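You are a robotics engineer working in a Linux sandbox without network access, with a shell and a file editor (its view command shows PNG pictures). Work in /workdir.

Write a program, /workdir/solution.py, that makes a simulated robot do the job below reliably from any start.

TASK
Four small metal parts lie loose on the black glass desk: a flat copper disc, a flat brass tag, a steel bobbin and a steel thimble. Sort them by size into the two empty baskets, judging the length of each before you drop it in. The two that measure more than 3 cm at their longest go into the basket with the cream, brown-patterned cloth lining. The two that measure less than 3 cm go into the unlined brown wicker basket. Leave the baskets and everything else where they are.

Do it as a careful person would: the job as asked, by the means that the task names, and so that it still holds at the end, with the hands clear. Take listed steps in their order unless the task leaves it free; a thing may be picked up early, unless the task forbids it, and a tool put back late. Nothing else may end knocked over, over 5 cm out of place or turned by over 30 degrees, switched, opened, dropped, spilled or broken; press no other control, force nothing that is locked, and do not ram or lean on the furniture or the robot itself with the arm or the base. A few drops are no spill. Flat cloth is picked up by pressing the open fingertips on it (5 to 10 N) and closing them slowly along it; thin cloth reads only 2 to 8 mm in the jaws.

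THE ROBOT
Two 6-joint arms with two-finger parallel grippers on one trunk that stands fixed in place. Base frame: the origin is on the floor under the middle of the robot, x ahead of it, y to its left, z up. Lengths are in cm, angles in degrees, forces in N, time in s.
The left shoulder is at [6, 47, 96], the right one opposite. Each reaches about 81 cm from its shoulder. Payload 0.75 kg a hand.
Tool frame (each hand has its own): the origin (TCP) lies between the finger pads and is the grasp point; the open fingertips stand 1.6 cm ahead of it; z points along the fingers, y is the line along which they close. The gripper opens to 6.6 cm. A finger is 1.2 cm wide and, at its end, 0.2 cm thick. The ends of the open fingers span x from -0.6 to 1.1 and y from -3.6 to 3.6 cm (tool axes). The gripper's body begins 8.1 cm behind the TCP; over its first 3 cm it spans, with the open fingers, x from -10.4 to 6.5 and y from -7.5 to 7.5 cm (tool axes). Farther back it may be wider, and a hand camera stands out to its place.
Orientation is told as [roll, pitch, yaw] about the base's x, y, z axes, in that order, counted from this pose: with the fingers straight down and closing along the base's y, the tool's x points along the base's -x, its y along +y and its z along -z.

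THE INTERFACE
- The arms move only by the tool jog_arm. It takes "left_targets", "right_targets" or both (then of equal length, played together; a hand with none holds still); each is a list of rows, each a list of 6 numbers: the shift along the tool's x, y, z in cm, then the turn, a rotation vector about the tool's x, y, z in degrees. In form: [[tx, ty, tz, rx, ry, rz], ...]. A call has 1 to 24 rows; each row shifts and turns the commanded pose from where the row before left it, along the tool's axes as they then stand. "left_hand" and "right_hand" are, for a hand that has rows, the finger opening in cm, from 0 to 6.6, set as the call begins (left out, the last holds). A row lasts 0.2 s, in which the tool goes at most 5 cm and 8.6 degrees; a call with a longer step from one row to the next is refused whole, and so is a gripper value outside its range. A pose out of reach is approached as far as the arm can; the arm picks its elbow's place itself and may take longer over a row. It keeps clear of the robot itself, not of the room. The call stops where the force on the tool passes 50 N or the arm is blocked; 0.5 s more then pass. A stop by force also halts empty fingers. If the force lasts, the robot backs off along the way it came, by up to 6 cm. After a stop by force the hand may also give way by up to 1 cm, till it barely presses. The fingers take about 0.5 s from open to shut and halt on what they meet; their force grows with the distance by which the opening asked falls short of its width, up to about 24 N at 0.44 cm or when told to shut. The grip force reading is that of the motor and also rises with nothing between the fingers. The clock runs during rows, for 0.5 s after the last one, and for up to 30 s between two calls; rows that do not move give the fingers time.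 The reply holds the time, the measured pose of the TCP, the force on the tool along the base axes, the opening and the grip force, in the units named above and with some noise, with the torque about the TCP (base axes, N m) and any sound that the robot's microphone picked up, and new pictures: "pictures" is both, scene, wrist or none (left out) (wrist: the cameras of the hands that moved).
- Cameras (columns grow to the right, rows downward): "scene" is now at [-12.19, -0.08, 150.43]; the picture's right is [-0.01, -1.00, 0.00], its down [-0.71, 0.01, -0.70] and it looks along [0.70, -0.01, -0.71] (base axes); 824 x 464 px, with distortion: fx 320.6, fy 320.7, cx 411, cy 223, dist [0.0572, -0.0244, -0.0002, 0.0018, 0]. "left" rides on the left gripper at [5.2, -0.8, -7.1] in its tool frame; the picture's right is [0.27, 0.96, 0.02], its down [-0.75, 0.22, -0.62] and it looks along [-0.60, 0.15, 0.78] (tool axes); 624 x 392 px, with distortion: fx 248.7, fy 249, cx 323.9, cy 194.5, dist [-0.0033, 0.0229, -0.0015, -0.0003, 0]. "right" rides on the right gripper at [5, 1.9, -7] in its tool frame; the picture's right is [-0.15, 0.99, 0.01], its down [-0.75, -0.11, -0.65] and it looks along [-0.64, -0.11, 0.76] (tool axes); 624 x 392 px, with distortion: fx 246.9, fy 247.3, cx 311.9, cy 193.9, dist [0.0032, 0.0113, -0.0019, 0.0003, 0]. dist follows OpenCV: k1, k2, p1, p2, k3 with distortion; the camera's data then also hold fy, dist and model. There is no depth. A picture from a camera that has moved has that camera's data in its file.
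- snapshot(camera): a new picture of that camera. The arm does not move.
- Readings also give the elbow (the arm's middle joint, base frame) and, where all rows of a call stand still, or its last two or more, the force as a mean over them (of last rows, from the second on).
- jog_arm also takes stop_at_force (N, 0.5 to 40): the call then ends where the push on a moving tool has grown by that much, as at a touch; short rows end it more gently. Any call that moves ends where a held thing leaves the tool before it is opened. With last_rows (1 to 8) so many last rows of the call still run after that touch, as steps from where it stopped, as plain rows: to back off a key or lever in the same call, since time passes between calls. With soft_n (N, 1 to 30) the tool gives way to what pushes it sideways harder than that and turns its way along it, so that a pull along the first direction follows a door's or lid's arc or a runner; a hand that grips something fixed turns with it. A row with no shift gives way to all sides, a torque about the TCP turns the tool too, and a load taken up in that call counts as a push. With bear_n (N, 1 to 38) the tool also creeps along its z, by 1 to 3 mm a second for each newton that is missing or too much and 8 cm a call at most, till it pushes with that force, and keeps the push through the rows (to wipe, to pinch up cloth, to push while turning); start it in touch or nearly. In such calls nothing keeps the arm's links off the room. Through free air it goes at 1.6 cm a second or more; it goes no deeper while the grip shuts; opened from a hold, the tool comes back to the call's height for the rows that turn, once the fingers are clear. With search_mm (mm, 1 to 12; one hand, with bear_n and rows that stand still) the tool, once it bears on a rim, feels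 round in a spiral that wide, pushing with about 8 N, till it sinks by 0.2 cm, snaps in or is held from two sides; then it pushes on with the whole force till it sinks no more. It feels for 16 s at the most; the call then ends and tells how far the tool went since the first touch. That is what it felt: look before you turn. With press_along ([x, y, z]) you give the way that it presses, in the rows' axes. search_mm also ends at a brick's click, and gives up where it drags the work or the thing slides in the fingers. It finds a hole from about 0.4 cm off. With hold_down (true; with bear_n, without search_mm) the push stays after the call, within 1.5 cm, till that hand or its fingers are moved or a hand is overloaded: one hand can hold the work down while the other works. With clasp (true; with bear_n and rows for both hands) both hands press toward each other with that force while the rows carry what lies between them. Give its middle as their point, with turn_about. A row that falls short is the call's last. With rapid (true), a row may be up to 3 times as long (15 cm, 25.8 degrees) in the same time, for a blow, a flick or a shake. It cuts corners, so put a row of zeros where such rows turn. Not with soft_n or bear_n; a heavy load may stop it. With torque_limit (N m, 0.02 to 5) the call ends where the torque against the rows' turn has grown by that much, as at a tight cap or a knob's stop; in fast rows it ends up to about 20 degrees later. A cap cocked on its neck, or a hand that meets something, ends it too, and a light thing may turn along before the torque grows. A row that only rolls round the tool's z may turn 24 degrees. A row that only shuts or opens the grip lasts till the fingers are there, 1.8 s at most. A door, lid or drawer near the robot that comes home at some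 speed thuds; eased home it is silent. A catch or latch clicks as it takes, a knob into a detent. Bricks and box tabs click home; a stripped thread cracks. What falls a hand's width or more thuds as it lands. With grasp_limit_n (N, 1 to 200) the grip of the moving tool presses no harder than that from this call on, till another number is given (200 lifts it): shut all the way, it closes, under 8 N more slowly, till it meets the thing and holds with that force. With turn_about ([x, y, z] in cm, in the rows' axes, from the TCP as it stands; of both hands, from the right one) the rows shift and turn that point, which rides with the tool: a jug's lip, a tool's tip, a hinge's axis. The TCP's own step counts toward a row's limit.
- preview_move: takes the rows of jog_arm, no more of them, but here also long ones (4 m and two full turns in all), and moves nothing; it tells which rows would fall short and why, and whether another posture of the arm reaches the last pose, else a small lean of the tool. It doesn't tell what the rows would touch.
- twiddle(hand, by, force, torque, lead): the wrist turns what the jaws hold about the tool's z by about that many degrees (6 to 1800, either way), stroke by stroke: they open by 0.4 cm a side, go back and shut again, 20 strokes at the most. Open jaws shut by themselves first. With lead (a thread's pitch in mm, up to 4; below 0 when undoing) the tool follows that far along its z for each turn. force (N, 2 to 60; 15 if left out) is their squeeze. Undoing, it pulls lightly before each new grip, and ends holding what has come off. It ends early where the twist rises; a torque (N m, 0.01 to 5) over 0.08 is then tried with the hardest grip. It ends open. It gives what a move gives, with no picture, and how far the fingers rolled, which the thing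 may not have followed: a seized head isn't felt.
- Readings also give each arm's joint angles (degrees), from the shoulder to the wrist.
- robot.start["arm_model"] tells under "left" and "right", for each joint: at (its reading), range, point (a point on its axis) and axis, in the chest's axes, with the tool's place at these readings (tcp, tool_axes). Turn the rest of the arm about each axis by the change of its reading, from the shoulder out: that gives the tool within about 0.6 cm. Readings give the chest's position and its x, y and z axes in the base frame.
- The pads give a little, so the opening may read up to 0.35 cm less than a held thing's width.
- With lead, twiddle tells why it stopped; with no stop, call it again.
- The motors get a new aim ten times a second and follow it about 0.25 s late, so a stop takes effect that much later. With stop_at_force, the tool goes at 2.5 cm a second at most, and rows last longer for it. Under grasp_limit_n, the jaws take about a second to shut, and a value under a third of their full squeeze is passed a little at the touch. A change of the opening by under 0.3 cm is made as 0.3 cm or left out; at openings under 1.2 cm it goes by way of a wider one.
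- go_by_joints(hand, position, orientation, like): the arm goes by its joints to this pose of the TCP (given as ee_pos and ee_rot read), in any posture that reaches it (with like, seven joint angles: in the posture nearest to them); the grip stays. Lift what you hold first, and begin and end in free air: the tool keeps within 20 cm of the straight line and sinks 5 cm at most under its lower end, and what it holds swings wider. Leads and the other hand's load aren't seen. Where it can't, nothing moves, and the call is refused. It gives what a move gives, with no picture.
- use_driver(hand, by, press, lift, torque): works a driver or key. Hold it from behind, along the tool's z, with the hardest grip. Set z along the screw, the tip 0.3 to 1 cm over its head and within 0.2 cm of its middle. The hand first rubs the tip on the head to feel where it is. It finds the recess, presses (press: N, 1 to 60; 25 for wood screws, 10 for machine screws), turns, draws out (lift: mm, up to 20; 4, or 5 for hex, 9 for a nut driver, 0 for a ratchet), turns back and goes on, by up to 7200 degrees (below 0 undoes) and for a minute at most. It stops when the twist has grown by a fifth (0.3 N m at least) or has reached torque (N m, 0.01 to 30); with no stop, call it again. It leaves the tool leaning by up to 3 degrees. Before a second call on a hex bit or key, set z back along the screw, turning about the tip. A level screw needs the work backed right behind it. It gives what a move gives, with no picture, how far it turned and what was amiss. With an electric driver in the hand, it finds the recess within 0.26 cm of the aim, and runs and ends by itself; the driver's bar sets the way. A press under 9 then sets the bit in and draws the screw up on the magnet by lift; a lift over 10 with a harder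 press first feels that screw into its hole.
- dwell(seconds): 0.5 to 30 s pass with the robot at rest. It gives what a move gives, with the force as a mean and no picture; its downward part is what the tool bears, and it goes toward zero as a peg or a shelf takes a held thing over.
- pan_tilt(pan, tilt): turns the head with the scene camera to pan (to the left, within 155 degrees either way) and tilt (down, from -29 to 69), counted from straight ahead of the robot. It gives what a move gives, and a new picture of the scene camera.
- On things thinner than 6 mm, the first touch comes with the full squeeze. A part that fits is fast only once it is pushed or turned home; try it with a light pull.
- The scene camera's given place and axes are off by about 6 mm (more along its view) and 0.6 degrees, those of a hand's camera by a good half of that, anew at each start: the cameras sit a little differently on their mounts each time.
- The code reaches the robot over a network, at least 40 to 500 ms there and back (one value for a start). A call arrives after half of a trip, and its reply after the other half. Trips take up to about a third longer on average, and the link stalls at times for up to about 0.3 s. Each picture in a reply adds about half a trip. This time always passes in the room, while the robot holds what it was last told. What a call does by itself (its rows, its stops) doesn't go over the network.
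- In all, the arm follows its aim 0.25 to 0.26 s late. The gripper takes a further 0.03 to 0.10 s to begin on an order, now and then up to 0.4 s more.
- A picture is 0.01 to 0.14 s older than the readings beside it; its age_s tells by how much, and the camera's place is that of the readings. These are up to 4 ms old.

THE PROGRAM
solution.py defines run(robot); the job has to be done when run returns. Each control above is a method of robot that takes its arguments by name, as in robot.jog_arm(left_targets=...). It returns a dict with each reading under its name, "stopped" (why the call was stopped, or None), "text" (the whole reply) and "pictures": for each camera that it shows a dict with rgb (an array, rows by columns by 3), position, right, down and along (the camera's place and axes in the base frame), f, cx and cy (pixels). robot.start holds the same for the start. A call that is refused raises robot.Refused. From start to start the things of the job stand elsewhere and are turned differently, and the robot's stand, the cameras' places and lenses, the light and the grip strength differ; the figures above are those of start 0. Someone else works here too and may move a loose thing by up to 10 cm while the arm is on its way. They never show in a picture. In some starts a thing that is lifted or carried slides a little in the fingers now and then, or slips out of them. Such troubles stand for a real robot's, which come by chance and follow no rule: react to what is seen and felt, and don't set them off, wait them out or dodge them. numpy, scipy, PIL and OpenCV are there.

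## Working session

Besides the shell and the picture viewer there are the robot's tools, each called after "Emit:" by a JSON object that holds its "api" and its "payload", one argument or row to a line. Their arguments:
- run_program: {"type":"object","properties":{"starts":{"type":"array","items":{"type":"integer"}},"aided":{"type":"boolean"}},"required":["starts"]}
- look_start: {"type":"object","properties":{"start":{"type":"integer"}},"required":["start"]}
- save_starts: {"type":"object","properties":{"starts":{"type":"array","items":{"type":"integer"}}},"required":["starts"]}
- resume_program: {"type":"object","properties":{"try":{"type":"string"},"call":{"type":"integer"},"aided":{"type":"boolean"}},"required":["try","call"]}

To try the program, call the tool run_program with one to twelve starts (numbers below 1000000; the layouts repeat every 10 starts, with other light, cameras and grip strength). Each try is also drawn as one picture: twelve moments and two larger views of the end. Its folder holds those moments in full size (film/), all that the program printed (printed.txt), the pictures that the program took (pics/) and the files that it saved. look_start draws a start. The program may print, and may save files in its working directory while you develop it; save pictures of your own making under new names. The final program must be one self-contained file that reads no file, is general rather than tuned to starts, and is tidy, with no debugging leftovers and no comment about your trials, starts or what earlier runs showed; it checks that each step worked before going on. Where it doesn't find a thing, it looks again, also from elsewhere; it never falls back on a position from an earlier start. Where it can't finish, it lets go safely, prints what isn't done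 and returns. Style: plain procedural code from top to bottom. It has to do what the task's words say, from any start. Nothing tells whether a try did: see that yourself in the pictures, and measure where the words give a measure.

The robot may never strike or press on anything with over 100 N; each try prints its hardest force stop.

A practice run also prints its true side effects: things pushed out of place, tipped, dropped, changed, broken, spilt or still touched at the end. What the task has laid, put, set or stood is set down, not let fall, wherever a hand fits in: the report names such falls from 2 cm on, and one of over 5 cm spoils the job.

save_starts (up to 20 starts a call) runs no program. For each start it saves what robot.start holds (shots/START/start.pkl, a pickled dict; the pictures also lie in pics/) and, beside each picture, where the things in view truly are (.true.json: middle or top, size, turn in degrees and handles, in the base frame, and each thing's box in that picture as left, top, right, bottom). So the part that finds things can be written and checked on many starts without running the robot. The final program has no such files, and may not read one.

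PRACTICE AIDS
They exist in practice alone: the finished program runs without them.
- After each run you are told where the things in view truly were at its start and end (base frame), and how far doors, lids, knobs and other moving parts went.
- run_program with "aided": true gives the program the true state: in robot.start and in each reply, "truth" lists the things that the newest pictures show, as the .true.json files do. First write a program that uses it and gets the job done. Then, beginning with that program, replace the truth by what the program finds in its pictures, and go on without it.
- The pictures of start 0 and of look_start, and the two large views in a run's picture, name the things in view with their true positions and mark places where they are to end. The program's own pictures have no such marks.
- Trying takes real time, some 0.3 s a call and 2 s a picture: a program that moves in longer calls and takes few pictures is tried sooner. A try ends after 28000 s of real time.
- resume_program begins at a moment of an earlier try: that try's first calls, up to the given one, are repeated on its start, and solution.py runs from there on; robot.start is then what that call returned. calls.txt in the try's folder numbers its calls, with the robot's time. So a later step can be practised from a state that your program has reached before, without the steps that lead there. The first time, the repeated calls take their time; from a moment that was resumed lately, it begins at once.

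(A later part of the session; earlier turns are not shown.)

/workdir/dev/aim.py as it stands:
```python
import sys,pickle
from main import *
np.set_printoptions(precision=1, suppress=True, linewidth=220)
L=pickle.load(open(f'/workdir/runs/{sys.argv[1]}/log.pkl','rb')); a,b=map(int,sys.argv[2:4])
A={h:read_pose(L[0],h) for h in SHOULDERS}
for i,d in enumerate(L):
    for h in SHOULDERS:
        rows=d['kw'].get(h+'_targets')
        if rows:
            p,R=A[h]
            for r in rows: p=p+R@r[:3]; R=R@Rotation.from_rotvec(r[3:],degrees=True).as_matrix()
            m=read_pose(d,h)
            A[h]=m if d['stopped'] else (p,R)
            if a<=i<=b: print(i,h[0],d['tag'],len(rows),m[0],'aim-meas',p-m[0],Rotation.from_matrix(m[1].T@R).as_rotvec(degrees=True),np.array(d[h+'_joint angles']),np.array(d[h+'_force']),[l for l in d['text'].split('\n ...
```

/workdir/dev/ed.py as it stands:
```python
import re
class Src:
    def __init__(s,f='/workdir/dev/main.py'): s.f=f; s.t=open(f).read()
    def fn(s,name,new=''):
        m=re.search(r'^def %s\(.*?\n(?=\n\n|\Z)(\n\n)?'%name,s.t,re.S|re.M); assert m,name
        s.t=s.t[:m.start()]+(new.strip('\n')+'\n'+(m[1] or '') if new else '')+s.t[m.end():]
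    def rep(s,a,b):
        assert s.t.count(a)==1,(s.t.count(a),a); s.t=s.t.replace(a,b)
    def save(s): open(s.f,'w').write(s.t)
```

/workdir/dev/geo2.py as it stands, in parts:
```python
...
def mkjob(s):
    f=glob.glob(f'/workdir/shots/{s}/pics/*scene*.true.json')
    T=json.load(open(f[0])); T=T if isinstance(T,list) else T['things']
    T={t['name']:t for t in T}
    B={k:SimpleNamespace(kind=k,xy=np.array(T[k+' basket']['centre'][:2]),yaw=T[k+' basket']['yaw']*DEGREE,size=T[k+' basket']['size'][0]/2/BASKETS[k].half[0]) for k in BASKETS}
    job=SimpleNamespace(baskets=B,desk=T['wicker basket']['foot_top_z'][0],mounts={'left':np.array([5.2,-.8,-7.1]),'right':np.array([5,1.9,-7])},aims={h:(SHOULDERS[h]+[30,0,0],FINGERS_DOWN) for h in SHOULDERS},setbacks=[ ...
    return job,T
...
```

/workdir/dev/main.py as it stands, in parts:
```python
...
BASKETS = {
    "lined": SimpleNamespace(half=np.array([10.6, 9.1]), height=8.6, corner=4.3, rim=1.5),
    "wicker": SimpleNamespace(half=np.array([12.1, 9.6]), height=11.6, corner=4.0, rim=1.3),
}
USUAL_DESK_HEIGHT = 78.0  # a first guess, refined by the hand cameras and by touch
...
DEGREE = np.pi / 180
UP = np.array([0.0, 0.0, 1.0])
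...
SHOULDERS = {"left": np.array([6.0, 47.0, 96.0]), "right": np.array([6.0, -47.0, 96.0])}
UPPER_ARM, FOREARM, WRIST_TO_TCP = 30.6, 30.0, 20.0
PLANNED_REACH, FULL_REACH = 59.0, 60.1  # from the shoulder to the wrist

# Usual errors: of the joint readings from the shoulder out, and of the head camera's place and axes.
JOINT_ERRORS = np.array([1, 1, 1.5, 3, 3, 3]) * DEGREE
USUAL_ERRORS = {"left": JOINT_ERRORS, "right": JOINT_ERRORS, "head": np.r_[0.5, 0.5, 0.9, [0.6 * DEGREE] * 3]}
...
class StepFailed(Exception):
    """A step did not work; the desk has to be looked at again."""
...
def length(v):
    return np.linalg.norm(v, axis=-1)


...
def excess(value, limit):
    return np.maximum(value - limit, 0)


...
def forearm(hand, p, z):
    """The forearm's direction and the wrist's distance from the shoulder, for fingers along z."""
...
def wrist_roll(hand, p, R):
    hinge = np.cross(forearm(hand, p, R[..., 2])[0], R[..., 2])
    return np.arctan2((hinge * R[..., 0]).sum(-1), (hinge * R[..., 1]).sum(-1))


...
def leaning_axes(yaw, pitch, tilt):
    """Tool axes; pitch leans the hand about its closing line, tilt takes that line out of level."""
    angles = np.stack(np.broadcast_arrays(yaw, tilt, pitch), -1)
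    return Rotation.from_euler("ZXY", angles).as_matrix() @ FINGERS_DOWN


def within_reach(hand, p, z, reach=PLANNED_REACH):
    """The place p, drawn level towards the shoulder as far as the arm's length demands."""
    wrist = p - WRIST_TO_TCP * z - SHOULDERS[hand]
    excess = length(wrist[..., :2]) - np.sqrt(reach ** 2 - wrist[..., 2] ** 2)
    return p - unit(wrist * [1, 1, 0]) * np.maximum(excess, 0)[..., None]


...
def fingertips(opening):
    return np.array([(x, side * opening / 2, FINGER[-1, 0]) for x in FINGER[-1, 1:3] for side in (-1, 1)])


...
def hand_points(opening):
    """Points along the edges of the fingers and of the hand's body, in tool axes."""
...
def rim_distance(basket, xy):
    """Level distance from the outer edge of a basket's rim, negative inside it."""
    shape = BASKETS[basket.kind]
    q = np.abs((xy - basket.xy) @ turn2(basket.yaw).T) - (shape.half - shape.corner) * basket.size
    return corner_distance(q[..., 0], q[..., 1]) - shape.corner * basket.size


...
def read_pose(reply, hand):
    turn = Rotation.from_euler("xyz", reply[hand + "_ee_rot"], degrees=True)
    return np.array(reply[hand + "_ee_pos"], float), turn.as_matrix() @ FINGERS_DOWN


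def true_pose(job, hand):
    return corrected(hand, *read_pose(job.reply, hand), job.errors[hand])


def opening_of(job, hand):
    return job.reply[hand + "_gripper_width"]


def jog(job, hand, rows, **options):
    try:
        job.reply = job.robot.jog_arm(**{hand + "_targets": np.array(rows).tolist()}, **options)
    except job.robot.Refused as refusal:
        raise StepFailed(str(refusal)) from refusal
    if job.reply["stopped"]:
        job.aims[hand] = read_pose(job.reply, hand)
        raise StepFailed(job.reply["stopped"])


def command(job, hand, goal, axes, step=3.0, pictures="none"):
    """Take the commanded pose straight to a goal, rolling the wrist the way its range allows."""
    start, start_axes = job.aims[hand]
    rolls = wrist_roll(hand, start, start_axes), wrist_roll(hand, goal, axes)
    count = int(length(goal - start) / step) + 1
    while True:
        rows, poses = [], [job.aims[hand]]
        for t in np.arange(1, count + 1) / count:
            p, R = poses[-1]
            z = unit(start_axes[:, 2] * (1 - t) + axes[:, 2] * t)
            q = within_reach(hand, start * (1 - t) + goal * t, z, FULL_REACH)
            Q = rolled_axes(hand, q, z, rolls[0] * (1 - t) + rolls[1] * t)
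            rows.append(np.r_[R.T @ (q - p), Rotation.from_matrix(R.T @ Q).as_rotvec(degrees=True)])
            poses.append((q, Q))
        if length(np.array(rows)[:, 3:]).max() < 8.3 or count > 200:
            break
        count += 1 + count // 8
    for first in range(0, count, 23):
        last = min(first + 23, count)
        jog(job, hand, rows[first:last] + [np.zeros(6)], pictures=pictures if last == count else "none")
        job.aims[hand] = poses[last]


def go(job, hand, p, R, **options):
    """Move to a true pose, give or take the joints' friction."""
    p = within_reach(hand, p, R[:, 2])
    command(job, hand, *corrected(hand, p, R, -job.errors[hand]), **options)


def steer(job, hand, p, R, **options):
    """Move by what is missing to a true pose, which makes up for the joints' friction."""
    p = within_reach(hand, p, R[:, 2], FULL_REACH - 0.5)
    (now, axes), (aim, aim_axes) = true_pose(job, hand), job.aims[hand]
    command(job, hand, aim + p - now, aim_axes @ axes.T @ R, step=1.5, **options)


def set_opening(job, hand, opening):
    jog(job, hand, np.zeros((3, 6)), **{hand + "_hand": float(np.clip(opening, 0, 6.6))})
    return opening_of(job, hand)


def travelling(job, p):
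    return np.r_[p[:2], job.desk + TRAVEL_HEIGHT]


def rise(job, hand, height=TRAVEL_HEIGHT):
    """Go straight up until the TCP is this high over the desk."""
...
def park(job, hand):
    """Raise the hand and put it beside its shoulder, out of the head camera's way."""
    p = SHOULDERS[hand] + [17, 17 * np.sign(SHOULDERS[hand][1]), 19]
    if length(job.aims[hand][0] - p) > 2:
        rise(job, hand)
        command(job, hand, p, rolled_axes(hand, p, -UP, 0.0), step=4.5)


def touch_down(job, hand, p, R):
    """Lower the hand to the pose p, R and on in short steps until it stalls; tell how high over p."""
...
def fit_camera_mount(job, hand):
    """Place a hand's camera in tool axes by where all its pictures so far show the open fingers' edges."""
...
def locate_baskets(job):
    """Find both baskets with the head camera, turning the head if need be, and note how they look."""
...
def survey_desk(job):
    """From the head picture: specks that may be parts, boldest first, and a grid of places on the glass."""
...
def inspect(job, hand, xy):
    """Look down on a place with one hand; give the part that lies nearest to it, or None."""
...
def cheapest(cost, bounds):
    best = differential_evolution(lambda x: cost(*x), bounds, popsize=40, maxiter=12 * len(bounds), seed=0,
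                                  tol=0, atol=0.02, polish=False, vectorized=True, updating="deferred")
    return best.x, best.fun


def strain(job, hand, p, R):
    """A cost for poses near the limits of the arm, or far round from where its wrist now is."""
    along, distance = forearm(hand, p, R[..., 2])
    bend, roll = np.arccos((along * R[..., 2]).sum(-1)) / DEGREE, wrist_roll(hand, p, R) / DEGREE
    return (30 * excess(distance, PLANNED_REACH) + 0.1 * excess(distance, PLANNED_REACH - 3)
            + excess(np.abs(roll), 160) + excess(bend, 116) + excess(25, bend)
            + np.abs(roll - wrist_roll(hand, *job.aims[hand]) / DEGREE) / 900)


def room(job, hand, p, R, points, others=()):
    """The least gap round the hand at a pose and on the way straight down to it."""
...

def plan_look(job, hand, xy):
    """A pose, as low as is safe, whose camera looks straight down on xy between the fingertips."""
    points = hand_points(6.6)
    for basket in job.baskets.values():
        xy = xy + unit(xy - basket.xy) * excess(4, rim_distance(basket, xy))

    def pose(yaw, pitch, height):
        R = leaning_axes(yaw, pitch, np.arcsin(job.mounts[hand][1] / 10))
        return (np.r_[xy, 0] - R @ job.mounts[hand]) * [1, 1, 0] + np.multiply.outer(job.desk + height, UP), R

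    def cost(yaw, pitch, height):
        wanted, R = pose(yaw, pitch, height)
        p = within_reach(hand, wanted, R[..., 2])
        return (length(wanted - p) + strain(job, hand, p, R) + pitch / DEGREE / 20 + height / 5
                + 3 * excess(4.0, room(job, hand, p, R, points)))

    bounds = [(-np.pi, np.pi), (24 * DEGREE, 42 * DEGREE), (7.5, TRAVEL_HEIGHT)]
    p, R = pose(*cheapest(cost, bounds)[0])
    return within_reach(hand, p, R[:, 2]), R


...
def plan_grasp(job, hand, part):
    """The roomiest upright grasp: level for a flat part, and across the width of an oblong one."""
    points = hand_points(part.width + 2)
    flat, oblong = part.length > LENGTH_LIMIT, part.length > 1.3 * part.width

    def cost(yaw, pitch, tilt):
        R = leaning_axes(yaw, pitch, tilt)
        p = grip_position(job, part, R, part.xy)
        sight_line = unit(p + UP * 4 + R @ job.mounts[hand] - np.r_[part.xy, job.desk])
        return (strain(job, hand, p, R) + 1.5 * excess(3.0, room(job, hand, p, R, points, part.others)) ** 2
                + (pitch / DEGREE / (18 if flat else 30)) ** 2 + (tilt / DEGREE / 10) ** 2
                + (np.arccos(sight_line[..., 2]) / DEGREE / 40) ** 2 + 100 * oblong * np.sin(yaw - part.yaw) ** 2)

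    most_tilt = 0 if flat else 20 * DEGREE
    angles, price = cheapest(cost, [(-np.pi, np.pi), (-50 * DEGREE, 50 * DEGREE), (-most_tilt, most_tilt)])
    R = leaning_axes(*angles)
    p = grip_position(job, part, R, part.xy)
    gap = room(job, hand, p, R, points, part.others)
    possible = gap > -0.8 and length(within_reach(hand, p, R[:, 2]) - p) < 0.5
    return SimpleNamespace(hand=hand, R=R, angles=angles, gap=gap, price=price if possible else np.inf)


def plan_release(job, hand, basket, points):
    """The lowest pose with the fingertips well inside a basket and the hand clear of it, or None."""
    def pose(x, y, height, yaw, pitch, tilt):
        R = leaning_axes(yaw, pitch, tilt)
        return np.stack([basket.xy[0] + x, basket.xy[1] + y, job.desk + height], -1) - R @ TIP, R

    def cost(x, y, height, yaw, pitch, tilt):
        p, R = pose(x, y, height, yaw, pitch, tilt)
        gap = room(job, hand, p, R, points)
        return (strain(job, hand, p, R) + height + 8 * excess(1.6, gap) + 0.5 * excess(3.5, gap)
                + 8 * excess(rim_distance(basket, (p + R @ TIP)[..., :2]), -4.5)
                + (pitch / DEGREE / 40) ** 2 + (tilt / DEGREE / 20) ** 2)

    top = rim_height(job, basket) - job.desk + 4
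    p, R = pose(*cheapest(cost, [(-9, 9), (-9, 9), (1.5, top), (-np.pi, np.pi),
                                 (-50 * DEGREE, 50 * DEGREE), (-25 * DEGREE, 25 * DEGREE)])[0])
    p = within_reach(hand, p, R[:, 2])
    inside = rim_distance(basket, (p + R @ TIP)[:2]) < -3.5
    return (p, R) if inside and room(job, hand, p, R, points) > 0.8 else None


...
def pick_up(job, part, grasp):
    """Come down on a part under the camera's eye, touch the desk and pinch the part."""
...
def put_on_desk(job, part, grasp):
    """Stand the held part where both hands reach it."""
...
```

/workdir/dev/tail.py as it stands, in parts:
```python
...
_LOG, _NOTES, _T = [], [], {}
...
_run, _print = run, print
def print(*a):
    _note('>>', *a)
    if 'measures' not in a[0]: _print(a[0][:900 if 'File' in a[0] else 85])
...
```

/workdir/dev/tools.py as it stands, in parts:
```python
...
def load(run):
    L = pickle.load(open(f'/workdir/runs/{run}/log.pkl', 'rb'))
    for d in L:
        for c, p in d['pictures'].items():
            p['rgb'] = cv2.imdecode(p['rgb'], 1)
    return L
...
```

```bash
cd /workdir/dev; cat > aim2.py <<'E'
import sys,pickle,glob
from main import *
np.set_printoptions(precision=1, suppress=True, linewidth=220)
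for f in sorted(sum([glob.glob(f'/workdir/runs/{r}*/log.pkl') for r in sys.argv[1:]],[])):
  L=pickle.load(open(f,'rb'))
  A={h:read_pose(L[0],h) for h in SHOULDERS}; E=[]; J=[]
  for i,d in enumerate(L):
    for h in SHOULDERS:
        rows=d['kw'].get(h+'_targets')
        if rows:
            p,R=A[h]
            for r in rows: p=p+R@r[:3]; R=R@Rotation.from_rotvec(r[3:],degrees=True).as_matrix()
            m=read_pose(d,h)
            A[h]=m if d['stopped'] else (p,R)
            J.append(d[h+'_joint angles'])
            if 'touch' not in d['tag'] and 'set_op' not in d['tag'] and not d['stopped']: E.append((length(p-m[0]),Rotation.from_matrix(m[1].T@R).magnitude()/DEGREE))
            x=[l for l in d['text'].split('\n') if not any(l.startswith(k) for k in ('left_','right_','time','chest','head','truth','pic')) and 'joints allow' not in l]
            if x: print('   ',i,d['tag'],p-m[0],str(x)[:230])
  E=np.array(E); print(f[14:-8],np.percentile(E,[50,95,100],axis=0).T.tolist().__repr__()[:0],np.percentile(E[:,0],[50,95,100]),np.percentile(E[:,1],[50,95,100]),np.min(J,0),np.max(J,0))
E
python aim2.py 007 008 009 | cut -c1-300 | head -70
```

```text
    92 put_in_basket/let_go/set_opening [-0.1 -0.  -0.6] ['heard: thud']
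    164 put_in_basket/let_go/set_opening [-0.2  0.1  0.3] ['heard: thud']
007_start0  [0.7 2.8 3.5] [1.  2.7 3. ] [ -46.4  -20.2    0.    29.8  -25.6   36.1 -168. ] [ 59.1  57.8   0.  118.3  23.7 115.1 158.7]
008_start1  [1.  3.1 3.7] [1.5 3.1 3.7] [ -46.5  -21.3    0.    29.5  -23.6   23.6 -124.2] [ 63.6  66.2   0.  107.2  40.8 117.1 160. ]
008_start2  [0.7 2.5 2.9] [1.3 2.6 2.9] [-47.  -20.3   0.   31.3 -25.8  53.6 -95.9] [ 62.6  56.5   0.   96.7  24.7 107.3 161.2]
008_start20  [0.7 2.6 3.1] [1.1 2.7 2.9] [ -47.2  -20.5    0.    30.8  -25.7   49.2 -161.1] [ 58.6  64.3   0.  115.8  23.6 109.6 163.7]
    213 put_in_basket/rise [-0.1 -0.3  3.8] ['stopped in row 5 (left hand): the held thing left the tool; the commanded pose is now the measured one']
008_start3  [0.6 2.3 2.5] [0.8 2.6 2.9] [-47.6 -27.6   0.   31.2 -26.   64.7 -99.8] [ 61.   59.7   0.  111.2  14.5 114.5 147.1]
008_start4  [0.8 2.8 3.3] [1.4 2.7 3.1] [ -46.7  -30.9    0.    30.1  -68.4   25.6 -159.1] [ 68.8  68.9   0.  118.1  26.  106.9 166.9]
    86 put_in_basket [-1.3  0.3  2.1] ['heard: thud', 'stopped in row 12 (left hand): the held thing left the tool; the commanded pose is now the measured one']
008_start5  [0.7 2.5 3.3] [1.5 2.7 3.5] [ -47.8  -22.4    0.    30.2  -23.2   42.5 -163.4] [ 51.7  65.7   0.  108.1  27.7 110.6 164. ]
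    192 put_in_basket [-0.3  0.5  0.4] ['stopped in row 5 (left hand): the held thing left the tool; the commanded pose is now the measured one']
008_start6  [0.6 2.2 2.8] [0.9 2.6 2.8] [ -55.7  -22.7    0.    29.6  -26.    24.9 -160.6] [ 50.9  59.1   0.  137.   27.7 119.6 173.2]
008_start7  [0.7 2.2 2.7] [1.3 2.4 3. ] [ -46.7  -29.3    0.    30.   -25.3   55.3 -135.5] [ 63.9  57.5   0.  112.7  25.6 115.8 161. ]
008_start8  [0.7 2.4 2.6] [1.1 2.4 2.6] [ -47.   -20.8    0.    37.4  -22.2   52.  -165.2] [ 64.   54.4   0.  110.2  27.6 107.1 160.4]
    65 put_in_basket [ 0.1  0.  -0.1] ['heard: thud', 'stopped in row 7 (left hand): the held thing left the tool; the commanded pose is now the measured one']
    203 put_in_basket/rise [ 0.1 -0.   2.5] ['heard: thud', 'stopped in row 5 (right hand): the held thing left the tool; the commanded pose is now the measured one']
008_start9  [0.9 2.3 2.7] [1.2 2.4 2.9] [ -47.8  -25.5    0.    36.1  -20.9   33.6 -114.7] [ 67.   62.4   0.  111.8  23.7 107.4 168.9]
009_start2  [0.8 2.8 3.3] [1.1 2.7 3.2] [ -46.9  -20.5    0.    29.5  -58.9   29.5 -161.5] [ 63.9  61.6   0.  106.1  27.6 107.  161.9]
009_start3  [0.7 2.8 3.3] [1.1 2.7 3.2] [ -47.8  -28.3    0.    28.6  -44.5   24.3 -162.9] [ 70.2  65.7   0.  131.9  29.5 118.8 166.3]
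009_start6  [0.6 3.1 3.6] [0.9 2.8 3.2] [ -61.9  -20.7    0.    30.   -32.1   24.6 -156. ] [ 48.   59.    0.  136.2  24.4 120.6 160.7]
    26 put_in_basket [ 1.4  0.  -3. ] ['heard: thud', 'stopped in row 4 (left hand): the held thing left the tool; the commanded pose is now the measured one']
009_start7  [0.9 2.4 3. ] [1.4 2.5 3.1] [ -48.2  -30.3    0.    30.3  -27.2   45.6 -166.8] [ 65.1  59.5   0.  127.7  26.9 114.8 161.9]
    28 put_in_basket [5.9 6.4 1.9] ['heard: thud', 'stopped in row 7 (left hand): the held thing left the tool; the commanded pose is now the measured one']
    212 put_in_basket [0.4 0.9 0.6] ['heard: thud', 'stopped in row 23 (left hand): the held thing left the tool; the commanded pose is now the measured one']
009_start8  [0.7 2.3 2.9] [1.2 2.2 2.6] [ -48.2  -30.     0.    29.6  -73.9   22.4 -169.1] [ 60.6  64.9   0.  123.8  27.2 115.2 159.3]
```

```bash
cd /workdir/dev; cat > e.py <<'E'
from ed import *
s=Src()
s.fn('jog','''
def jog(job, hand, rows, **options):
    try:
        job.reply = job.robot.jog_arm(**{hand + "_targets": np.array(rows).tolist()}, **options)
    except job.robot.Refused as refusal:
        raise StepFailed(str(refusal)) from refusal
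    if job.reply["stopped"] or "out of reach" in job.reply["text"]:
        job.aims[hand] = read_pose(job.reply, hand)
        raise StepFailed(job.reply["stopped"] or "the arm fell short of a pose")
''')
s.rep('''    rolls = wrist_roll(hand, start, start_axes), wrist_roll(hand, goal, axes)
''','''    rolls = np.array([wrist_roll(hand, start, start_axes), wrist_roll(hand, goal, axes)])
    if abs(np.unwrap(rolls)[1]) < 2 * np.pi - FULL_ROLL:
        rolls = np.unwrap(rolls)
    rolls[1] = np.clip(rolls[1], -FULL_ROLL, FULL_ROLL)
''')
s.rep('''PLANNED_REACH, FULL_REACH = 59.0, 60.1  # from the shoulder to the wrist
''','''PLANNED_REACH, FULL_REACH = 59.0, 60.1  # from the shoulder to the wrist
PLANNED_ROLL, FULL_ROLL = 157 * DEGREE, 170 * DEGREE
''')
s.fn('strain','''
def strain(job, hand, p, R):
    """A cost for poses near the limits of the arm, or far round from where its wrist now is."""
    along, distance = forearm(hand, p, R[..., 2])
    bend, roll = np.arccos((along * R[..., 2]).sum(-1)) / DEGREE, wrist_roll(hand, p, R)
    return (30 * excess(distance, PLANNED_REACH) + 0.1 * excess(distance, PLANNED_REACH - 3)
            + excess(np.abs(roll), PLANNED_ROLL) / DEGREE + excess(bend, 116) + excess(25, bend)
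            + np.abs(roll - wrist_roll(hand, *job.aims[hand])) / 16)
''')
s.rep('''def plan_release(''','''def plan_drag(job, hand, part):
    """Poses that put a corner of the shut fingertips on top of a part, and then on free glass nearby."""
    places, points, corners = job.survey.places, hand_points(0), fingertips(0.5)
    costs = crowding(job, [hand], part) + length(places - part.xy)
    for basket in job.baskets.values():
        distances = rim_distance(basket, np.linspace(part.xy, places, 10))
        costs += 20 * excess(min(distances[0, 0], 2.0), distances.min(0))
    way = np.linspace(np.r_[part.xy, job.desk + part.middle], np.r_[places[costs.argmin()], job.desk + part.middle], 6)

    def poses(yaw, pitch, tilt):
        R = leaning_axes(yaw, pitch, tilt)
        weights = np.exp(-R[..., 2, :] @ corners.T / 0.03)
        contact = np.einsum("...ij,...j->...i", R, weights @ corners / weights.sum(-1, keepdims=True))
        return [(place - contact, R) for place in way]

    def cost(yaw, pitch, tilt):
        return (pitch / DEGREE / 30) ** 2 + (tilt / DEGREE / 20) ** 2 + sum(
            strain(job, hand, p, R) + tightness(room(job, hand, p, R, points, part.others))
            for p, R in poses(yaw, pitch, tilt))

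    path = poses(*cheapest(cost, [(-np.pi, np.pi), (-50 * DEGREE, 50 * DEGREE), (-45 * DEGREE, 45 * DEGREE)])[0])
    return path if all(fits(job, hand, p, R, points, part.others) for p, R in path) else None


def plan_release(''')
s.rep('''def plan_look(''','''def tightness(gap):
    return 1.5 * excess(3.0, gap) ** 2 + 20 * excess(1.3, gap)


def fits(job, hand, p, R, points, others=()):
    return room(job, hand, p, R, points, others) > 0.6 and length(within_reach(hand, p, R[:, 2]) - p) < 0.5


def crowding(job, hands, part):
    """For each surveyed place, a cost for being far from these hands or near an edge or another thing."""
    places = job.survey.places
    taken = [xy for xy in [*job.survey.clear_specks, *job.setbacks] if length(xy - part.xy) > 4]
    return (2 * excess(6, job.survey.margins)
            + sum(excess(length(places - SHOULDERS[hand][:2]), 59) for hand in hands)
            + sum(2 * excess(8, rim_distance(basket, places)) for basket in job.baskets.values())
            + sum(2 * excess(7, length(places - xy)) for xy in taken))


def plan_look(''')
s.rep('''+ 1.5 * excess(3.0, room(job, hand, p, R, points, part.others)) ** 2''','''+ tightness(room(job, hand, p, R, points, part.others))''')
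s.rep('0 if flat else 20 * DEGREE','0 if flat else 40 * DEGREE')
s.rep('''    possible = gap > -0.8 and length(within_reach(hand, p, R[:, 2]) - p) < 0.5
''','''    possible = fits(job, hand, p, R, points, part.others)
''')
s.save()
E
python e.py; cat > exp1.py <<'E'

def _run(robot):
    job = SimpleNamespace(
        robot=robot, reply=robot.start, aims={hand: read_pose(robot.start, hand) for hand in SHOULDERS},
        desk=USUAL_DESK_HEIGHT, errors={name: np.zeros(6) for name in USUAL_ERRORS},
        mounts={}, finger_pictures=dict.fromkeys(SHOULDERS, 0), parts=[], untouched=[], touches=[],
        leads=[], empty_places=[], setbacks=[], put=dict.fromkeys(BASKETS, 0), slipped_in=dict.fromkeys(BASKETS, 0))
    for hand in SHOULDERS:
        fit_camera_mount(job, hand)
    for hand in SHOULDERS: park(job, hand)
    locate_baskets(job); job.survey = survey_desk(job)
    hand='left'
    def tr(n):
        robot.snapshot(camera=hand); t=_T[n]; return str((t['centre'], t.get('tilt'), t.get('yaw')))
    def get(n):
        rise(job,hand); set_opening(job,hand,6.6)
        part=inspect(job,hand,np.array(_T[n]['centre'][:2])); job.survey = survey_desk(job)
        if not part: print(n,'not found')
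        return part
    def drag(n):
        part=get(n)
        if not part: return
        path=plan_drag(job,hand,part)
        if not path: _print(n,'no path'); return
        p,R=path[0]
        rise(job,hand); go(job,hand,travelling(job,p),R); set_opening(job,hand,0); go(job,hand,p+UP*8,R); steer(job,hand,p+UP*4,R)
        a=tr(n)
        h=touch_down(job,hand,p+UP*(1 if n=='thimble' else 0),R)
        q,Q=true_pose(job,hand)
        F=[]
        for w,_ in path[1:]:
            steer(job,hand,q+w-p-UP*.1,Q); F.append((round(job.reply[hand+'_force'][2]),round(float(true_pose(job,hand)[0][2]-q[2]),2)))
        moved=true_pose(job,hand)[0]-q
        rise(job,hand); set_opening(job,hand,6.6)
        _print(n,R[:,2],R[:,1],'h %.2f'%h,moved,F,a,tr(n))
    def tilted(n):
        part=get(n)
        grasp=plan_grasp(job,hand,part); _print(grasp.angles/DEGREE,grasp.gap)
        grasp.angles[2]=0
        job.setbacks.append(part.xy)
        pick_up(job,part,grasp); _print('picked',opening_of(job,hand),tr(n))
        rise(job,hand); _print('up',opening_of(job,hand),tr(n))
        put_on_desk(job,part,grasp); set_opening(job,hand,6.6); _print('down',tr(n))
    drag('steel bobbin')
    if robot.start['head pan, tilt'][1]*1000%2<1 or True:
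        if length(job.errors['head'][:3])>_HE: tilted('thimble')
    drag('thimble')
    drag('thimble')
    get('thimble')
E
python - <<'E'
import pickle
for s in (3,13,23,33):
    import glob
    f=glob.glob(f'/workdir/runs/*_start{s}/log.pkl')[0]
    print(s,pickle.load(open(f,'rb'))[0]['head pan, tilt'])
E
```

```text
3 [-6.0, 38.2]
13 [-5.8, 37.3]
23 [7.5, 44.0]
33 [12.3, 49.5]
```

```bash
cd /workdir/dev; python - <<'E'
t=open('exp1.py').read()
t=t.replace("""    if robot.start['head pan, tilt'][1]*1000%2<1 or True:
        if length(job.errors['head'][:3])>_HE: tilted('thimble')
""","""    if robot.start['head pan, tilt'][0]<0: tilted('thimble')
""")
open('exp1.py','w').write(t)
E
cat main.py tail.py exp1.py > ../solution.py
cat > t.py <<'E'
from geo2 import *
import pickle,time
job,T=mkjob(3); job.errors={'head':np.zeros(6)}; job.overview=pickle.load(open('/workdir/shots/3/start.pkl','rb')); job.survey=survey_desk(job)
for n in ('thimble','steel bobbin','copper disc'):
    part=SimpleNamespace(xy=np.array(T[n]['centre'][:2]),width=1.9,length=1.9,middle=1.1,others=[],yaw=0)
    t=time.time(); P=plan_drag(job,'left',part); print(time.time()-t, P and (P[0][0],P[-1][0],P[0][1][:,2],P[0][1][:,1],[room(job,'left',p,R,hand_points(0)).round(1) for p,R in P]))
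    g=plan_grasp(job,'left',part); print(g.angles/DEGREE,g.gap,g.price)
E
python t.py
```

```text
1.1638450622558594 (array([65.55, 18.67, 81.49]), array([54.65, 13.57, 81.49]), array([ 0.63,  0.36, -0.69]), array([-0.78,  0.24, -0.58]), [np.float64(1.4), np.float64(2.5), np.float64(3.0), np.float64(3.0), np.float64(3.0), np.float64(3.0)])
[ 93.84 -12.16 -35.48] 1.426135358243207 17.557012901361304
0.5302383899688721 (array([41.32, 18.33, 81.5 ]), array([43.72, 17.83, 81.5 ]), array([-0.01,  0.01, -1.  ]), array([ 0.62,  0.78, -0.  ]), [np.float64(5.8), np.float64(5.4), np.float64(5.0), np.float64(4.7), np.float64(4.3), np.float64(4.0)])
[-40.35   7.33  -0.29] 4.906150217991383 0.22819355007643755
0.6301577091217041 (array([47.86, 32.64, 81.56]), array([45.56, 37.34, 81.56]), array([ 0.08, -0.02, -1.  ]), array([ 0.28,  0.96, -0.  ]), [np.float64(3.0), np.float64(3.4), np.float64(3.9), np.float64(4.5), np.float64(5.1), np.float64(5.2)])
[ 2.23 -2.33 -0.54] 2.982158489880677 0.35681020664306573
```

Emit:
{"api": "run_program", "payload": {
  "starts": [3,13,23,33],
  "aided": true
}}

```text
start 3: the program ran to its end; ended at 69 s after 39 calls; force stops 0; side effects: none; picture: runs/012_start3/film.png
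truly, at the start (base frame, cm): thimble middle [66.4, 18.6, 80.0], turned 118.0 degrees; wicker basket middle [63.3, -15.7, 84.6], turned -21.0 degrees; steel bobbin middle [41.1, 18.5, 79.4], turned -54.0 degrees; brass fob middle [44.8, 8.9, 79.0], turned 22.0 degrees; lined basket middle [63.9, 30.4, 83.1], turned 2.0 degrees; copper disc middle [47.3, 32.8, 78.9], turned 114.0 degrees
truly, at the end (base frame, cm): thimble middle [66.4, 18.6, 80.0], turned 118.0 degrees; wicker basket middle [63.3, -15.7, 84.6], turned -21.0 degrees; steel bobbin middle [41.6, 18.0, 79.4], turned -54.0 degrees; brass fob middle [44.8, 8.9, 79.0], turned 22.0 degrees; lined basket middle [63.9, 30.4, 83.1], turned 2.0 degrees; copper disc middle [47.3, 32.8, 78.9], turned 114.0 degrees; white cloth middle [100.4, 24.8, 77.9], its own corners [[113.9, 34.4, 66.6], [81.1, 37.7, 75.9], [86.2, 6.4, 78.8], [120.1, 12.1, 78.8]], 83% lying open; fabric bag middle [106.3, 5.0, 83.9]
steel bobbin [ 0.   -0.01 -1.  ] [ 0.44  0.9  -0.01] h 0.35 [ 0.78 -0.68  0.  ] [(16, 0.0), (18, 0.01), (19, 0.01), (18, 0.0), (20, 0.0)] ([41.1, 18.5, 79.4], 0, -54.0) ([41.6, 18.0, 79.4], 0, -54.0)
[ 93.78 -12.83 -36.24] 0.5035367840938445
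Traceback (most recent call last):
  File "solution.py", line 1132, in run
    try: _run(_Proxy(robot))
         ~~~~^^^^^^^^^^^^^^^
  File "solution.py", line 1182, in _run
    if robot.start['head pan, tilt'][0]<0: tilted('thimble')
                                           ~~~~~~^^^^^^^^^^^
  File "solution.py", line 1178, in tilted
    pick_up(job,part,grasp); _print('picked',opening_of(job,hand),tr(n))
    ~~~~~~~^^^^^^^^^^^^^^^^
  File "solution.py", line 1113, in g
    t = _time.process_time(); out = f(*a, **k); after(out, _time.process_time() - t, *a, **k); return out
                                    ~^^^^^^^^^
  File "solution.py", line 937, in pick_up
    raise StepFailed("no hand can get at the part")
<run_path>.StepFailed: no hand can get at the part

40 calls 16 pics

start 13: the program ran to its end; ended at 104 s after 55 calls; force stops 0; side effects: none; picture: runs/012_start13/film.png
truly, at the start (base frame, cm): thimble middle [66.4, 18.6, 80.0], turned 118.0 degrees; wicker basket middle [63.3, -15.7, 84.6], turned -21.0 degrees; steel bobbin middle [41.1, 18.4, 79.4], turned -54.0 degrees; brass fob middle [44.8, 8.9, 79.0], turned 22.0 degrees; lined basket middle [63.9, 30.4, 83.1], turned 2.0 degrees; copper disc middle [47.3, 32.8, 78.9], turned 114.0 degrees
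truly, at the end (base frame, cm): thimble middle [68.6, 21.3, 80.0], turned 116.0 degrees; wicker basket middle [63.3, -15.7, 84.6], turned -21.0 degrees; steel bobbin middle [42.1, 18.0, 79.4], turned -54.0 degrees; brass fob middle [44.8, 8.9, 79.0], turned 22.0 degrees; lined basket middle [63.9, 30.4, 83.1], turned 2.0 degrees; copper disc middle [47.3, 32.8, 78.9], turned 114.0 degrees; white cloth middle [100.4, 24.8, 77.9], its own corners [[113.9, 34.3, 66.6], [81.1, 37.6, 75.9], [86.2, 6.4, 78.8], [120.1, 12.1, 78.8]], 83% lying open; fabric bag middle [106.3, 5.0, 83.9]
steel bobbin [-0.01  0.   -1.  ] [ 0.55  0.83 -0.  ] h 0.29 [ 1.21 -0.7  -0.01] [(14, -0.0), (15, 0.02), (14, 0.01), (17, 0.03), (17, -0.01)] ([41.1, 18.4, 79.4], 0, -54.0) ([42.1, 18.0, 79.4], 0, -54.0)
[ 92.24 -15.03 -36.66] 1.1585707861231
picked 1.72 ([67.1, 18.6, 80.0], 4, 117.0)
rise(job,hand); _print('up',opening_of(job,hand),tr(n))
    ~~~~^^^^^^^^^^
  File "solution.py", line 251, in rise
    go(job, hand, p + UP * missing / 2, R, step=1.2)
    ~~^^^^^^^^^^^^^^^^^^^^^^^^^^^^^^^^^^^^^^^^^^^^^^
  File "solution.py", line 227, in go
    command(job, hand, *corrected(hand, p, R, -job.errors[hand]), **options)
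    ~~~~~~~^^^^^^^^^^^^^^^^^^^^^^^^^^^^^^^^^^^^^^^^^^^^^^^^^^^^^^^^^^^^^^^^^
  File "solution.py", line 220, in command
    jog(job, hand, rows[first:last] + [np.zeros(6)], pictures=pictures if last == count else "none")
    ~~~^^^^^^^^^^^^^^^^^^^^^^^^^^^^^^^^^^^^^^^^^^^^^^^^^^^^^^^^^^^^^^^^^^^^^^^^^^^^^^^^^^^^^^^^^^^^^
  File "solution.py", line 195, in jog
    raise StepFailed(job.reply["stopped"] or "the arm fell short of a pose")
<run_path>.StepFailed: stopped in row 5 (left hand): the held thing left the tool; the commanded pose is now the measured one

56 calls 23 pics

start 23: the program ran to its end; ended at 103 s after 65 calls; force stops 0; side effects: none; picture: runs/012_start23/film.png
truly, at the start (base frame, cm): thimble middle [66.4, 18.6, 80.0], turned 118.0 degrees; wicker basket middle [63.3, -15.7, 84.6], turned -21.0 degrees; steel bobbin middle [41.1, 18.4, 79.4], turned -54.0 degrees; brass fob middle [44.8, 8.9, 79.0], turned 22.0 degrees; lined basket middle [63.9, 30.4, 83.1], turned 2.0 degrees; copper disc middle [47.3, 32.8, 78.9], turned 114.0 degrees
truly, at the end (base frame, cm): thimble middle [67.0, 19.5, 80.0], turned 129.0 degrees; wicker basket middle [63.3, -15.7, 84.6], turned -21.0 degrees; steel bobbin middle [42.1, 18.0, 79.4], turned -54.0 degrees; brass fob middle [44.8, 8.9, 79.0], turned 22.0 degrees; lined basket middle [61.6, 28.7, 83.1], turned 3.0 degrees; copper disc middle [47.3, 32.8, 78.9], turned 114.0 degrees; white cloth middle [100.4, 24.8, 77.9], its own corners [[113.9, 34.3, 66.6], [81.1, 37.6, 75.9], [86.2, 6.4, 78.8], [120.1, 12.1, 78.8]], 83% lying open
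steel bobbin [-0.01  0.   -1.  ] [0.49 0.87 0.  ] h 0.25 [ 1.07 -0.56  0.01] [(13, -0.0), (16, 0.01), (16, -0.01), (16, -0.0), (17, 0.01)] ([41.1, 18.4, 79.4], 0, -54.0) ([42.1, 18.0, 79.4], 0, -54.0)
thimble [ 0.64  0.39 -0.66] [-0.76  0.19 -0.62] h 0.64 [-9.32 -6.82  0.13] [(-5, -2.3), (-8, -1.05), (-8, -0.08), (-8, -0.03), (-8, 0.13)] ([66.4, 18.6, 80.0], 0, 118.0) ([67.0, 19.5, 80.0], 0, 129.0)
solution.py", line 1158, in drag
    part=get(n)
  File "solution.py", line 1154, in get
    part=inspect(job,hand,np.array(_T[n]['centre'][:2])); job.survey = survey_desk(job)
  File "solution.py", line 1113, in g
    t = _time.process_time(); out = f(*a, **k); after(out, _time.process_time() - t, *a, **k); return out
                                    ~^^^^^^^^^
  File "solution.py", line 717, in inspect
    part = measure(job, hand, shape)
  File "solution.py", line 1113, in g
    t = _time.process_time(); out = f(*a, **k); after(out, _time.process_time() - t, *a, **k); return out
                                    ~^^^^^^^^^
  File "solution.py", line 689, in measure
    follow_baskets(job)
    ~~~~~~~~~~~~~~^^^^^
  File "solution.py", line 533, in follow_baskets
    raise StepFailed(f"the {basket.kind} basket has been moved")
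<run_path>.StepFailed: the lined basket has been moved

66 calls 22 pics

start 33: the program ran to its end; ended at 149 s after 79 calls; force stops 0; side effects: none; picture: runs/012_start33/film.png
truly, at the start (base frame, cm): thimble middle [66.4, 18.6, 80.0], turned 118.0 degrees; wicker basket middle [63.3, -15.7, 84.6], turned -21.0 degrees; steel bobbin middle [41.1, 18.4, 79.4], turned -54.0 degrees; brass fob middle [44.8, 8.9, 79.0], turned 22.0 degrees; lined basket middle [63.9, 30.4, 83.1], turned 2.0 degrees; copper disc middle [47.3, 32.8, 78.9], turned 114.0 degrees
truly, at the end (base frame, cm): thimble middle [57.5, 12.3, 80.0], turned 119.0 degrees; wicker basket middle [63.3, -15.7, 84.6], turned -21.0 degrees; steel bobbin middle [41.9, 18.3, 79.4], turned -54.0 degrees; brass fob middle [44.8, 8.9, 79.0], turned 22.0 degrees; lined basket middle [63.9, 30.4, 83.1], turned 2.0 degrees; copper disc middle [47.3, 32.8, 78.9], turned 114.0 degrees
steel bobbin [-0.   -0.01 -1.  ] [ 0.59  0.81 -0.01] h 0.22 [ 0.92 -0.43 -0.03] [(11, -0.0), (10, -0.04), (10, -0.03), (13, -0.01), (13, -0.03)] ([41.1, 18.4, 79.4], 0, -54.0) ([41.9, 18.3, 79.4], 0, -54.0)
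thimble no path
thimble [ 0.63  0.37 -0.68] [-0.76  0.11 -0.64] h 0.41 [-8.15 -6.69 -0.23] [(3, -0.2), (3, -0.21), (2, -0.22), (3, -0.21), (1, -0.23)] ([66.4, 18.6, 80.0], 0, 118.0) ([57.5, 12.3, 80.0], 0, 119.0)
80 calls 28 pics
```

```bash
cd /workdir/dev; tail -n 32 ../runs/012_start13/notes.txt | head -18 | cut -c1-200; grep -A8 'inspect.*thimble' ../runs/012_start{23,33,3}/notes.txt | cut -c18-260 | grep -v -e sight -e File -e '~'; python aim.py 012_start13 43 55 | cut -c1-170;  python aim.py 012_start23 42 56 | cut -c1-170; grep -B6 STOP ../runs/008_start{3,9}/notes.txt | cut -c12-200
```

```text
 24   touch [ 0.25 -0.25  0.29] [ 0.1 -1.   0.2] [6.5, -6.1, 15.9]
 33    TRUE MOVE  steel bobbin [41.1, 18.4, 79.4] [42.1, 18.0, 79.4] [2.1, 2.1, 1.2] -54.00
 36   sight [-0.04  0.04] 2.24 2.10 h 17.11
 37   sight [-0.03  0.  ] 2.08 1.99 h 19.25
 39   sight [ 0.02 -0.05] 1.99 1.94 h 14.79
 39     cal thimble [0.04 0.27] desk -0.58 [-0.2  0.1 -0.3  1.3  0.8 -0.3]
 39 inspect left [66.4 18.6] thimble [0.04 0.27] 2.08 2.03 1 True l [-0.4  0.2] q0.95 w [-0.2  0.8] q1.00
 39   grasp left [ 92. -15. -37.] gap 1.16 price 22.74 t 0.32
 44   sight [0.18 0.34] 2.66 2.22 h 17.76
 44     cal thimble [0.06 0.23] desk -0.53 [-0.2  0.3 -0.3  1.2  0.6 -0.4]
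 45   sight [0.21 0.31] 2.93 2.01 h 11.12
 45     cal thimble [0.11 0.25] desk -0.49 [-0.2  0.3 -0.3  1.3  0.6 -0.4]
 52   touch [-0.04 -0.12  0.47] [0.7 0.1 0.6] [6.1, -7.9, 9.3]
 53     cal thimble [-0.1   0.08] desk -0.17 [-0.2  0.5 -0.6  0.9  0.9 -0.5]
 53 PICKED 1.72 22.70
 54    TRUE MOVE  thimble [66.4, 18.6, 80.0] [67.1, 18.6, 80.0] [2.0, 2.0, 2.3] 117.00
 55    STOP rise stopped in row 5 (left hand): the held thing left the tool; the commanded pose i
 55 >> rise(job,hand); _print('up',opening_of(job,hand),tr(n))
23/notes.txt: 38 inspect left [66.4 18.6] thimble [-0.12  0.13] 2.00 1.94 1 False l [2.4 1.8] q0.89 w [ 0.  -0.1] q0.94
23/notes.txt- 51   touch [0.05 0.03 0.64] [ 0.3 -0.4  0.1] [-22.3, 17.2, 7.8]
23/notes.txt- 60    TRUE MOVE  thimble [66.4, 18.6, 80.0] [67.0, 19.5, 80.0] [2.0, 2.0, 2.3] 129.00
23/notes.txt- 65 >> solution.py", line 1158, in drag
23/notes.txt-    part=get(n)
23/notes.txt-    part=inspect(job,hand,np.array(_T[n]['centre'][:2])); job.survey = survey_desk(job)

33/notes.txt: 37 inspect left [66.4 18.6] thimble [0.55 0.1 ] 2.04 1.96 0 True l [-0.3 -0.5] q0.89 w [-0.3  0.3] q0.96
33/notes.txt- 47     cal thimble [0.24 0.09] desk -0.19 [-0.3  0.1 -0.5  1.3  0.6 -0.2]
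33/notes.txt: 47 inspect left [66.4 18.6] thimble [0.24 0.09] 2.03 1.94 0 True l [-0.8 -0.6] q0.89 w [-0.8  0.5] q0.96
33/notes.txt- 62   touch [ 0.15 -0.17  0.41] [ 0.4  0.3 -0.4] [-4.8, 2.5, 5.5]
33/notes.txt- 71    TRUE MOVE  thimble [66.4, 18.6, 80.0] [57.5, 12.3, 80.0] [2.0, 2.0, 2.3] 119.00
33/notes.txt- 79     cal thimble [0.21 0.08] desk -0.36 [-0.3  0.1 -0.7  1.3  0.7 -0.2]
33/notes.txt: 79 inspect left [57.5 12.3] thimble [0.21 0.08] 2.00 1.88 0 False l [-0.7 -0.5] q0.89 w [-0.8  0.5] q0.96

3/notes.txt: 39 inspect left [66.4 18.6] thimble [0.22 0.31] 1.94 1.88 0 True l [-0.3  0.2] q0.94 w [-0.7  0.6] q0.98
3/notes.txt- 39   grasp left [ 94. -13. -36.] gap 0.50 price inf t 0.27
3/notes.txt- 39 >> Traceback (most recent call last):
3/notes.txt-    try: _run(_Proxy(robot))
3/notes.txt-    if robot.start['head pan, tilt'][0]<0: tilted('thimble')
43 l pick_up/set_opening 3 [63.9 20.2 97.2] aim-meas [-0.1 -0.1 -0.3] [0.3 0.2 0.3] [ 34.5  49.9   0.   36.  -33.4  75.3 135. ] [-28.4  20.3  -6.8] ["left joints allow a 
44 l pick_up 2 [64.2 19.9 95.7] aim-meas [-0.1  0.  -0.2] [ 0.2 -0.2  0.1] [ 34.5  51.2   0.   36.4 -33.5  73.6 135.7] [12.7 -7.6  6.1] ["left joints allow a turn about t
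45 l pick_up 4 [65.2 19.2 89.3] aim-meas [ 0.  -0.1 -0.5] [ 0.2 -0.2  0.3] [ 34.5  56.6   0.   38.2 -35.   67.7 140.3] [-1.8  0.7  4.5] ["left joints allow a turn about t
46 l pick_up 5 [65.8 18.9 84.1] aim-meas [-0.  -0.2 -0.2] [ 0.4 -0.1  0.1] [ 34.5  62.9   0.   35.9 -36.2  64.7 142.6] [-26.9  19.5   3.2] ["left joints allow a turn abou
47 l pick_up/touch_down 2 [65.8 18.8 83.8] aim-meas [ 0.  -0.2 -0.3] [0.6 0.1 0.1] [ 34.7  63.1   0.   35.9 -36.4  64.7 143.3] [-23.4  16.7   3.7] ["left joints allow a t
48 l pick_up/touch_down 3 [66.  18.6 82.3] aim-meas [-0.1  0.  -0.5] [ 0.2 -0.2  0.3] [ 34.7  64.4   0.   36.5 -37.1  62.4 144.8] [ 9.6 -7.5  3.2] ["left joints allow a t
49 l pick_up/touch_down 2 [65.8 18.6 81.7] aim-meas [-0.1  0.1 -0.2] [ 0.3 -0.2  0. ] [ 34.7  64.5   0.   37.5 -37.3  61.7 145.2] [11.5 -8.2  2.2] ["left joints allow a t
50 l pick_up/touch_down 2 [65.7 18.7 81.3] aim-meas [-0.   0.2 -0.2] [-0.1  0.  -0.3] [ 34.8  64.4   0.   38.4 -38.2  61.1 145.7] [ 21.9 -18.6   5.8] ["left joints allow 
51 l pick_up/touch_down 2 [65.7 18.7 81.3] aim-meas [-0.   0.2 -0.5] [-0.1  0.1 -0.4] [ 34.8  64.4   0.   38.4 -38.2  61.1 145.7] [  9.  -10.4   7.5] ["left joints allow 
52 l pick_up/touch_down 2 [65.7 18.7 81.4] aim-meas [-0.   0.2 -0.8] [-0.1  0.1 -0.4] [ 34.8  64.4   0.   38.4 -38.2  61.1 145.7] [ 6.1 -7.9  9.3] ["left joints allow a t
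53 l pick_up/set_opening 3 [65.9 18.6 81.5] aim-meas [-0.2  0.3 -0.9] [-0.7 -0.2 -0. ] [ 34.8  64.4   0.   38.5 -38.6  60.5 146.2] [ 18.  -15.5   7.5] ["left joints allow
55 l rise 9 [65.4 19.  82.4] aim-meas [0.1 0.  7.2] [ 1.3  0.8 -0.6] [ 34.8  62.7   0.   39.6 -37.7  62.3 144.8] [ 6.2 -4.8  2.8] ["left joints allow a turn about the too
42 l set_opening 3 [64.1 19.8 97.2] aim-meas [-0.1  0.  -0.1] [ 0.5 -0.2  0.3] [ 37.2  51.9   0.   36.  -44.1  75.7 129.1] [-27.2  21.3  -5.5] ["left joints allow a turn 
43 l  4 [65.2 19.  88.6] aim-meas [-0.1 -0.1  0.1] [ 0.8  0.3 -0.5] [ 37.2  60.7   0.   35.2 -45.8  70.7 134.5] [-26.2  19.6   2.1] ["left joints allow a turn about the t
44 l  4 [65.5 18.6 85.3] aim-meas [-0.2  0.1 -0.5] [ 0.2 -0.2  0.4] [ 37.3  62.7   0.   38.1 -47.8  65.9 139.9] [ 3.7 -4.4  5.1] ["left joints allow a turn about the tool
46 l touch_down 2 [65.3 18.8 84.1] aim-meas [-0.1 -0.  -0. ] [ 0.4 -0.   0.2] [ 37.4  63.7   0.   38.4 -48.1  66.2 139.9] [-23.8  20.1   3.5] ["left joints allow a turn a
47 l touch_down 2 [65.3 18.8 82.5] aim-meas [-0.1 -0.1  0.4] [ 0.3  0.  -0.1] [ 37.4  65.    0.   38.8 -48.7  64.8 141.3] [13.1 -9.1  1.9] ["left joints allow a turn abou
48 l touch_down 2 [65.4 18.8 82.7] aim-meas [-0.1 -0.  -0. ] [ 0.2  0.2 -0. ] [ 37.4  65.4   0.   37.8 -48.6  65.3 141. ] [-26.3  20.9   4.1] ["left joints allow a turn a
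49 l touch_down 2 [65.4 18.8 82.4] aim-meas [-0.1 -0.1 -0.1] [ 0.4  0.3 -0.1] [ 37.4  65.6   0.   37.8 -48.6  65.3 141. ] [-15.9  12.3   4.6] ["left joints allow a turn a
50 l touch_down 2 [65.4 18.8 82.4] aim-meas [-0.1 -0.1 -0.3] [ 0.3  0.3 -0. ] [ 37.4  65.7   0.   37.8 -48.8  65.3 141.2] [-22.1  17.7   6.4] ["left joints allow a turn a
51 l touch_down 2 [65.4 18.8 82.4] aim-meas [-0.2 -0.1 -0.6] [0.1 0.4 0.1] [ 37.4  65.7   0.   37.8 -49.   65.2 141.5] [-22.3  17.2   7.8] ["left joints allow a turn abou
52 l  3 [63.4 17.7 80.1] aim-meas [ 0.1 -0.4  1.6] [ 0.9  0.9 -0.9] [ 39.5  65.7   0.   42.2 -50.2  64.8 145.4] [ 27.1 -21.5  -4.7] ["left joints allow a turn about the t
53 l  4 [61.6 16.2 81.3] aim-meas [ 0.1 -0.4  2.5] [ 1.5  0.7 -1.4] [ 41.7  62.5   0.   46.1 -50.2  65.2 147.8] [ 24.1 -19.   -8.4] ["left joints allow a turn about the t
54 l  3 [59.9 14.6 82.3] aim-meas [ 0.1 -0.3  2.5] [ 1.2  0.7 -1.8] [ 44.1  60.7   0.   48.1 -51.   66.7 150.2] [ 24.4 -22.4  -8.2] ["left joints allow a turn about the t
55 l  3 [58.  13.6 82.3] aim-meas [ 0.1 -0.5  2.5] [ 1.2  0.7 -1.4] [ 46.2  59.1   0.   51.3 -51.   67.5 153.3] [ 22.4 -21.5  -8.5] ["left joints allow a turn about the t
56 l  3 [56.  12.  82.5] aim-meas [ 0.1 -0.4  2.2] [ 1.   0.7 -1.4] [ 48.7  58.5   0.   52.2 -51.   69.  154.9] [ 17.6 -18.9  -7.7] ["left joints allow a turn about the t
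_start3/notes.txt-204   moved? False [0.49, 0.98] 
_start3/notes.txt-204   sight [-0.08 -0.  ] 6.21 2.76 h 5.23
_start3/notes.txt-204     cal brass fob [-0.04  0.16] desk -0.31 [-0.4  0.  -0.3  1.2  0.7 -0.5]
_start3/notes.txt-210   touch [ 0.01 -0.18  0.48] [ 0.2 -0.1  0.2] [-1.2, 1.3, 13.5]
_start3/notes.txt-211     cal brass fob [ 0.05 -0.06] desk 0.01 [-0.4  0.2 -0.7  1.2  0.6 -0.3]
_start3/notes.txt-211 PICKED 2.48 29.50
_start3/notes.txt:213    STOP put_in_basket/rise stopped in row 5 (left hand): the held thing left the tool; the commanded pose i

_start9/notes.txt- 60     cal copper disc [-0.33 -0.27] desk 0.16 [ 0.   0.  -0.1 -0.   1.3  2.8]
_start9/notes.txt- 60 PICKED 3.39 20.20
_start9/notes.txt- 63   moved? False [0.79, 0.92] 
_start9/notes.txt- 63   refined lined [-0.2   0.32] q0.87 wicker [-0.65  1.26] q0.92
_start9/notes.txt- 63   release left tipz 1.54 lean 2.83 roll -143.03 gap 2.91 t 0.85
_start9/notes.txt- 64   moved? False [0.83, 0.92] 
_start9/notes.txt: 65    STOP put_in_basket stopped in row 7 (left hand): the held thing left the tool; the commanded pose i

_start9/notes.txt-194   moved? False [0.88, 0.74] 
_start9/notes.txt-194   sight [-0.09  0.06] 2.06 1.68 h 5.28
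_start9/notes.txt-194     cal thimble [ 0.97 -0.99] desk 0.01 [ 1.   0.1 -0.  -4.2 -1.3 -3.3]
_start9/notes.txt-200   touch [-0.06 -0.03  0.06] [-0.3 -0.2 -0.3] [-6.7, -10.0, 5.7]
_start9/notes.txt-201     cal thimble [ 0.96 -1.01] desk -0.01 [ 1.   0.2 -0.  -4.2 -1.3 -3.3]
_start9/notes.txt-201 PICKED 1.64 19.60
_start9/notes.txt:203    STOP put_in_basket/rise stopped in row 5 (right hand): the held thing left the tool; the commanded pose 
```

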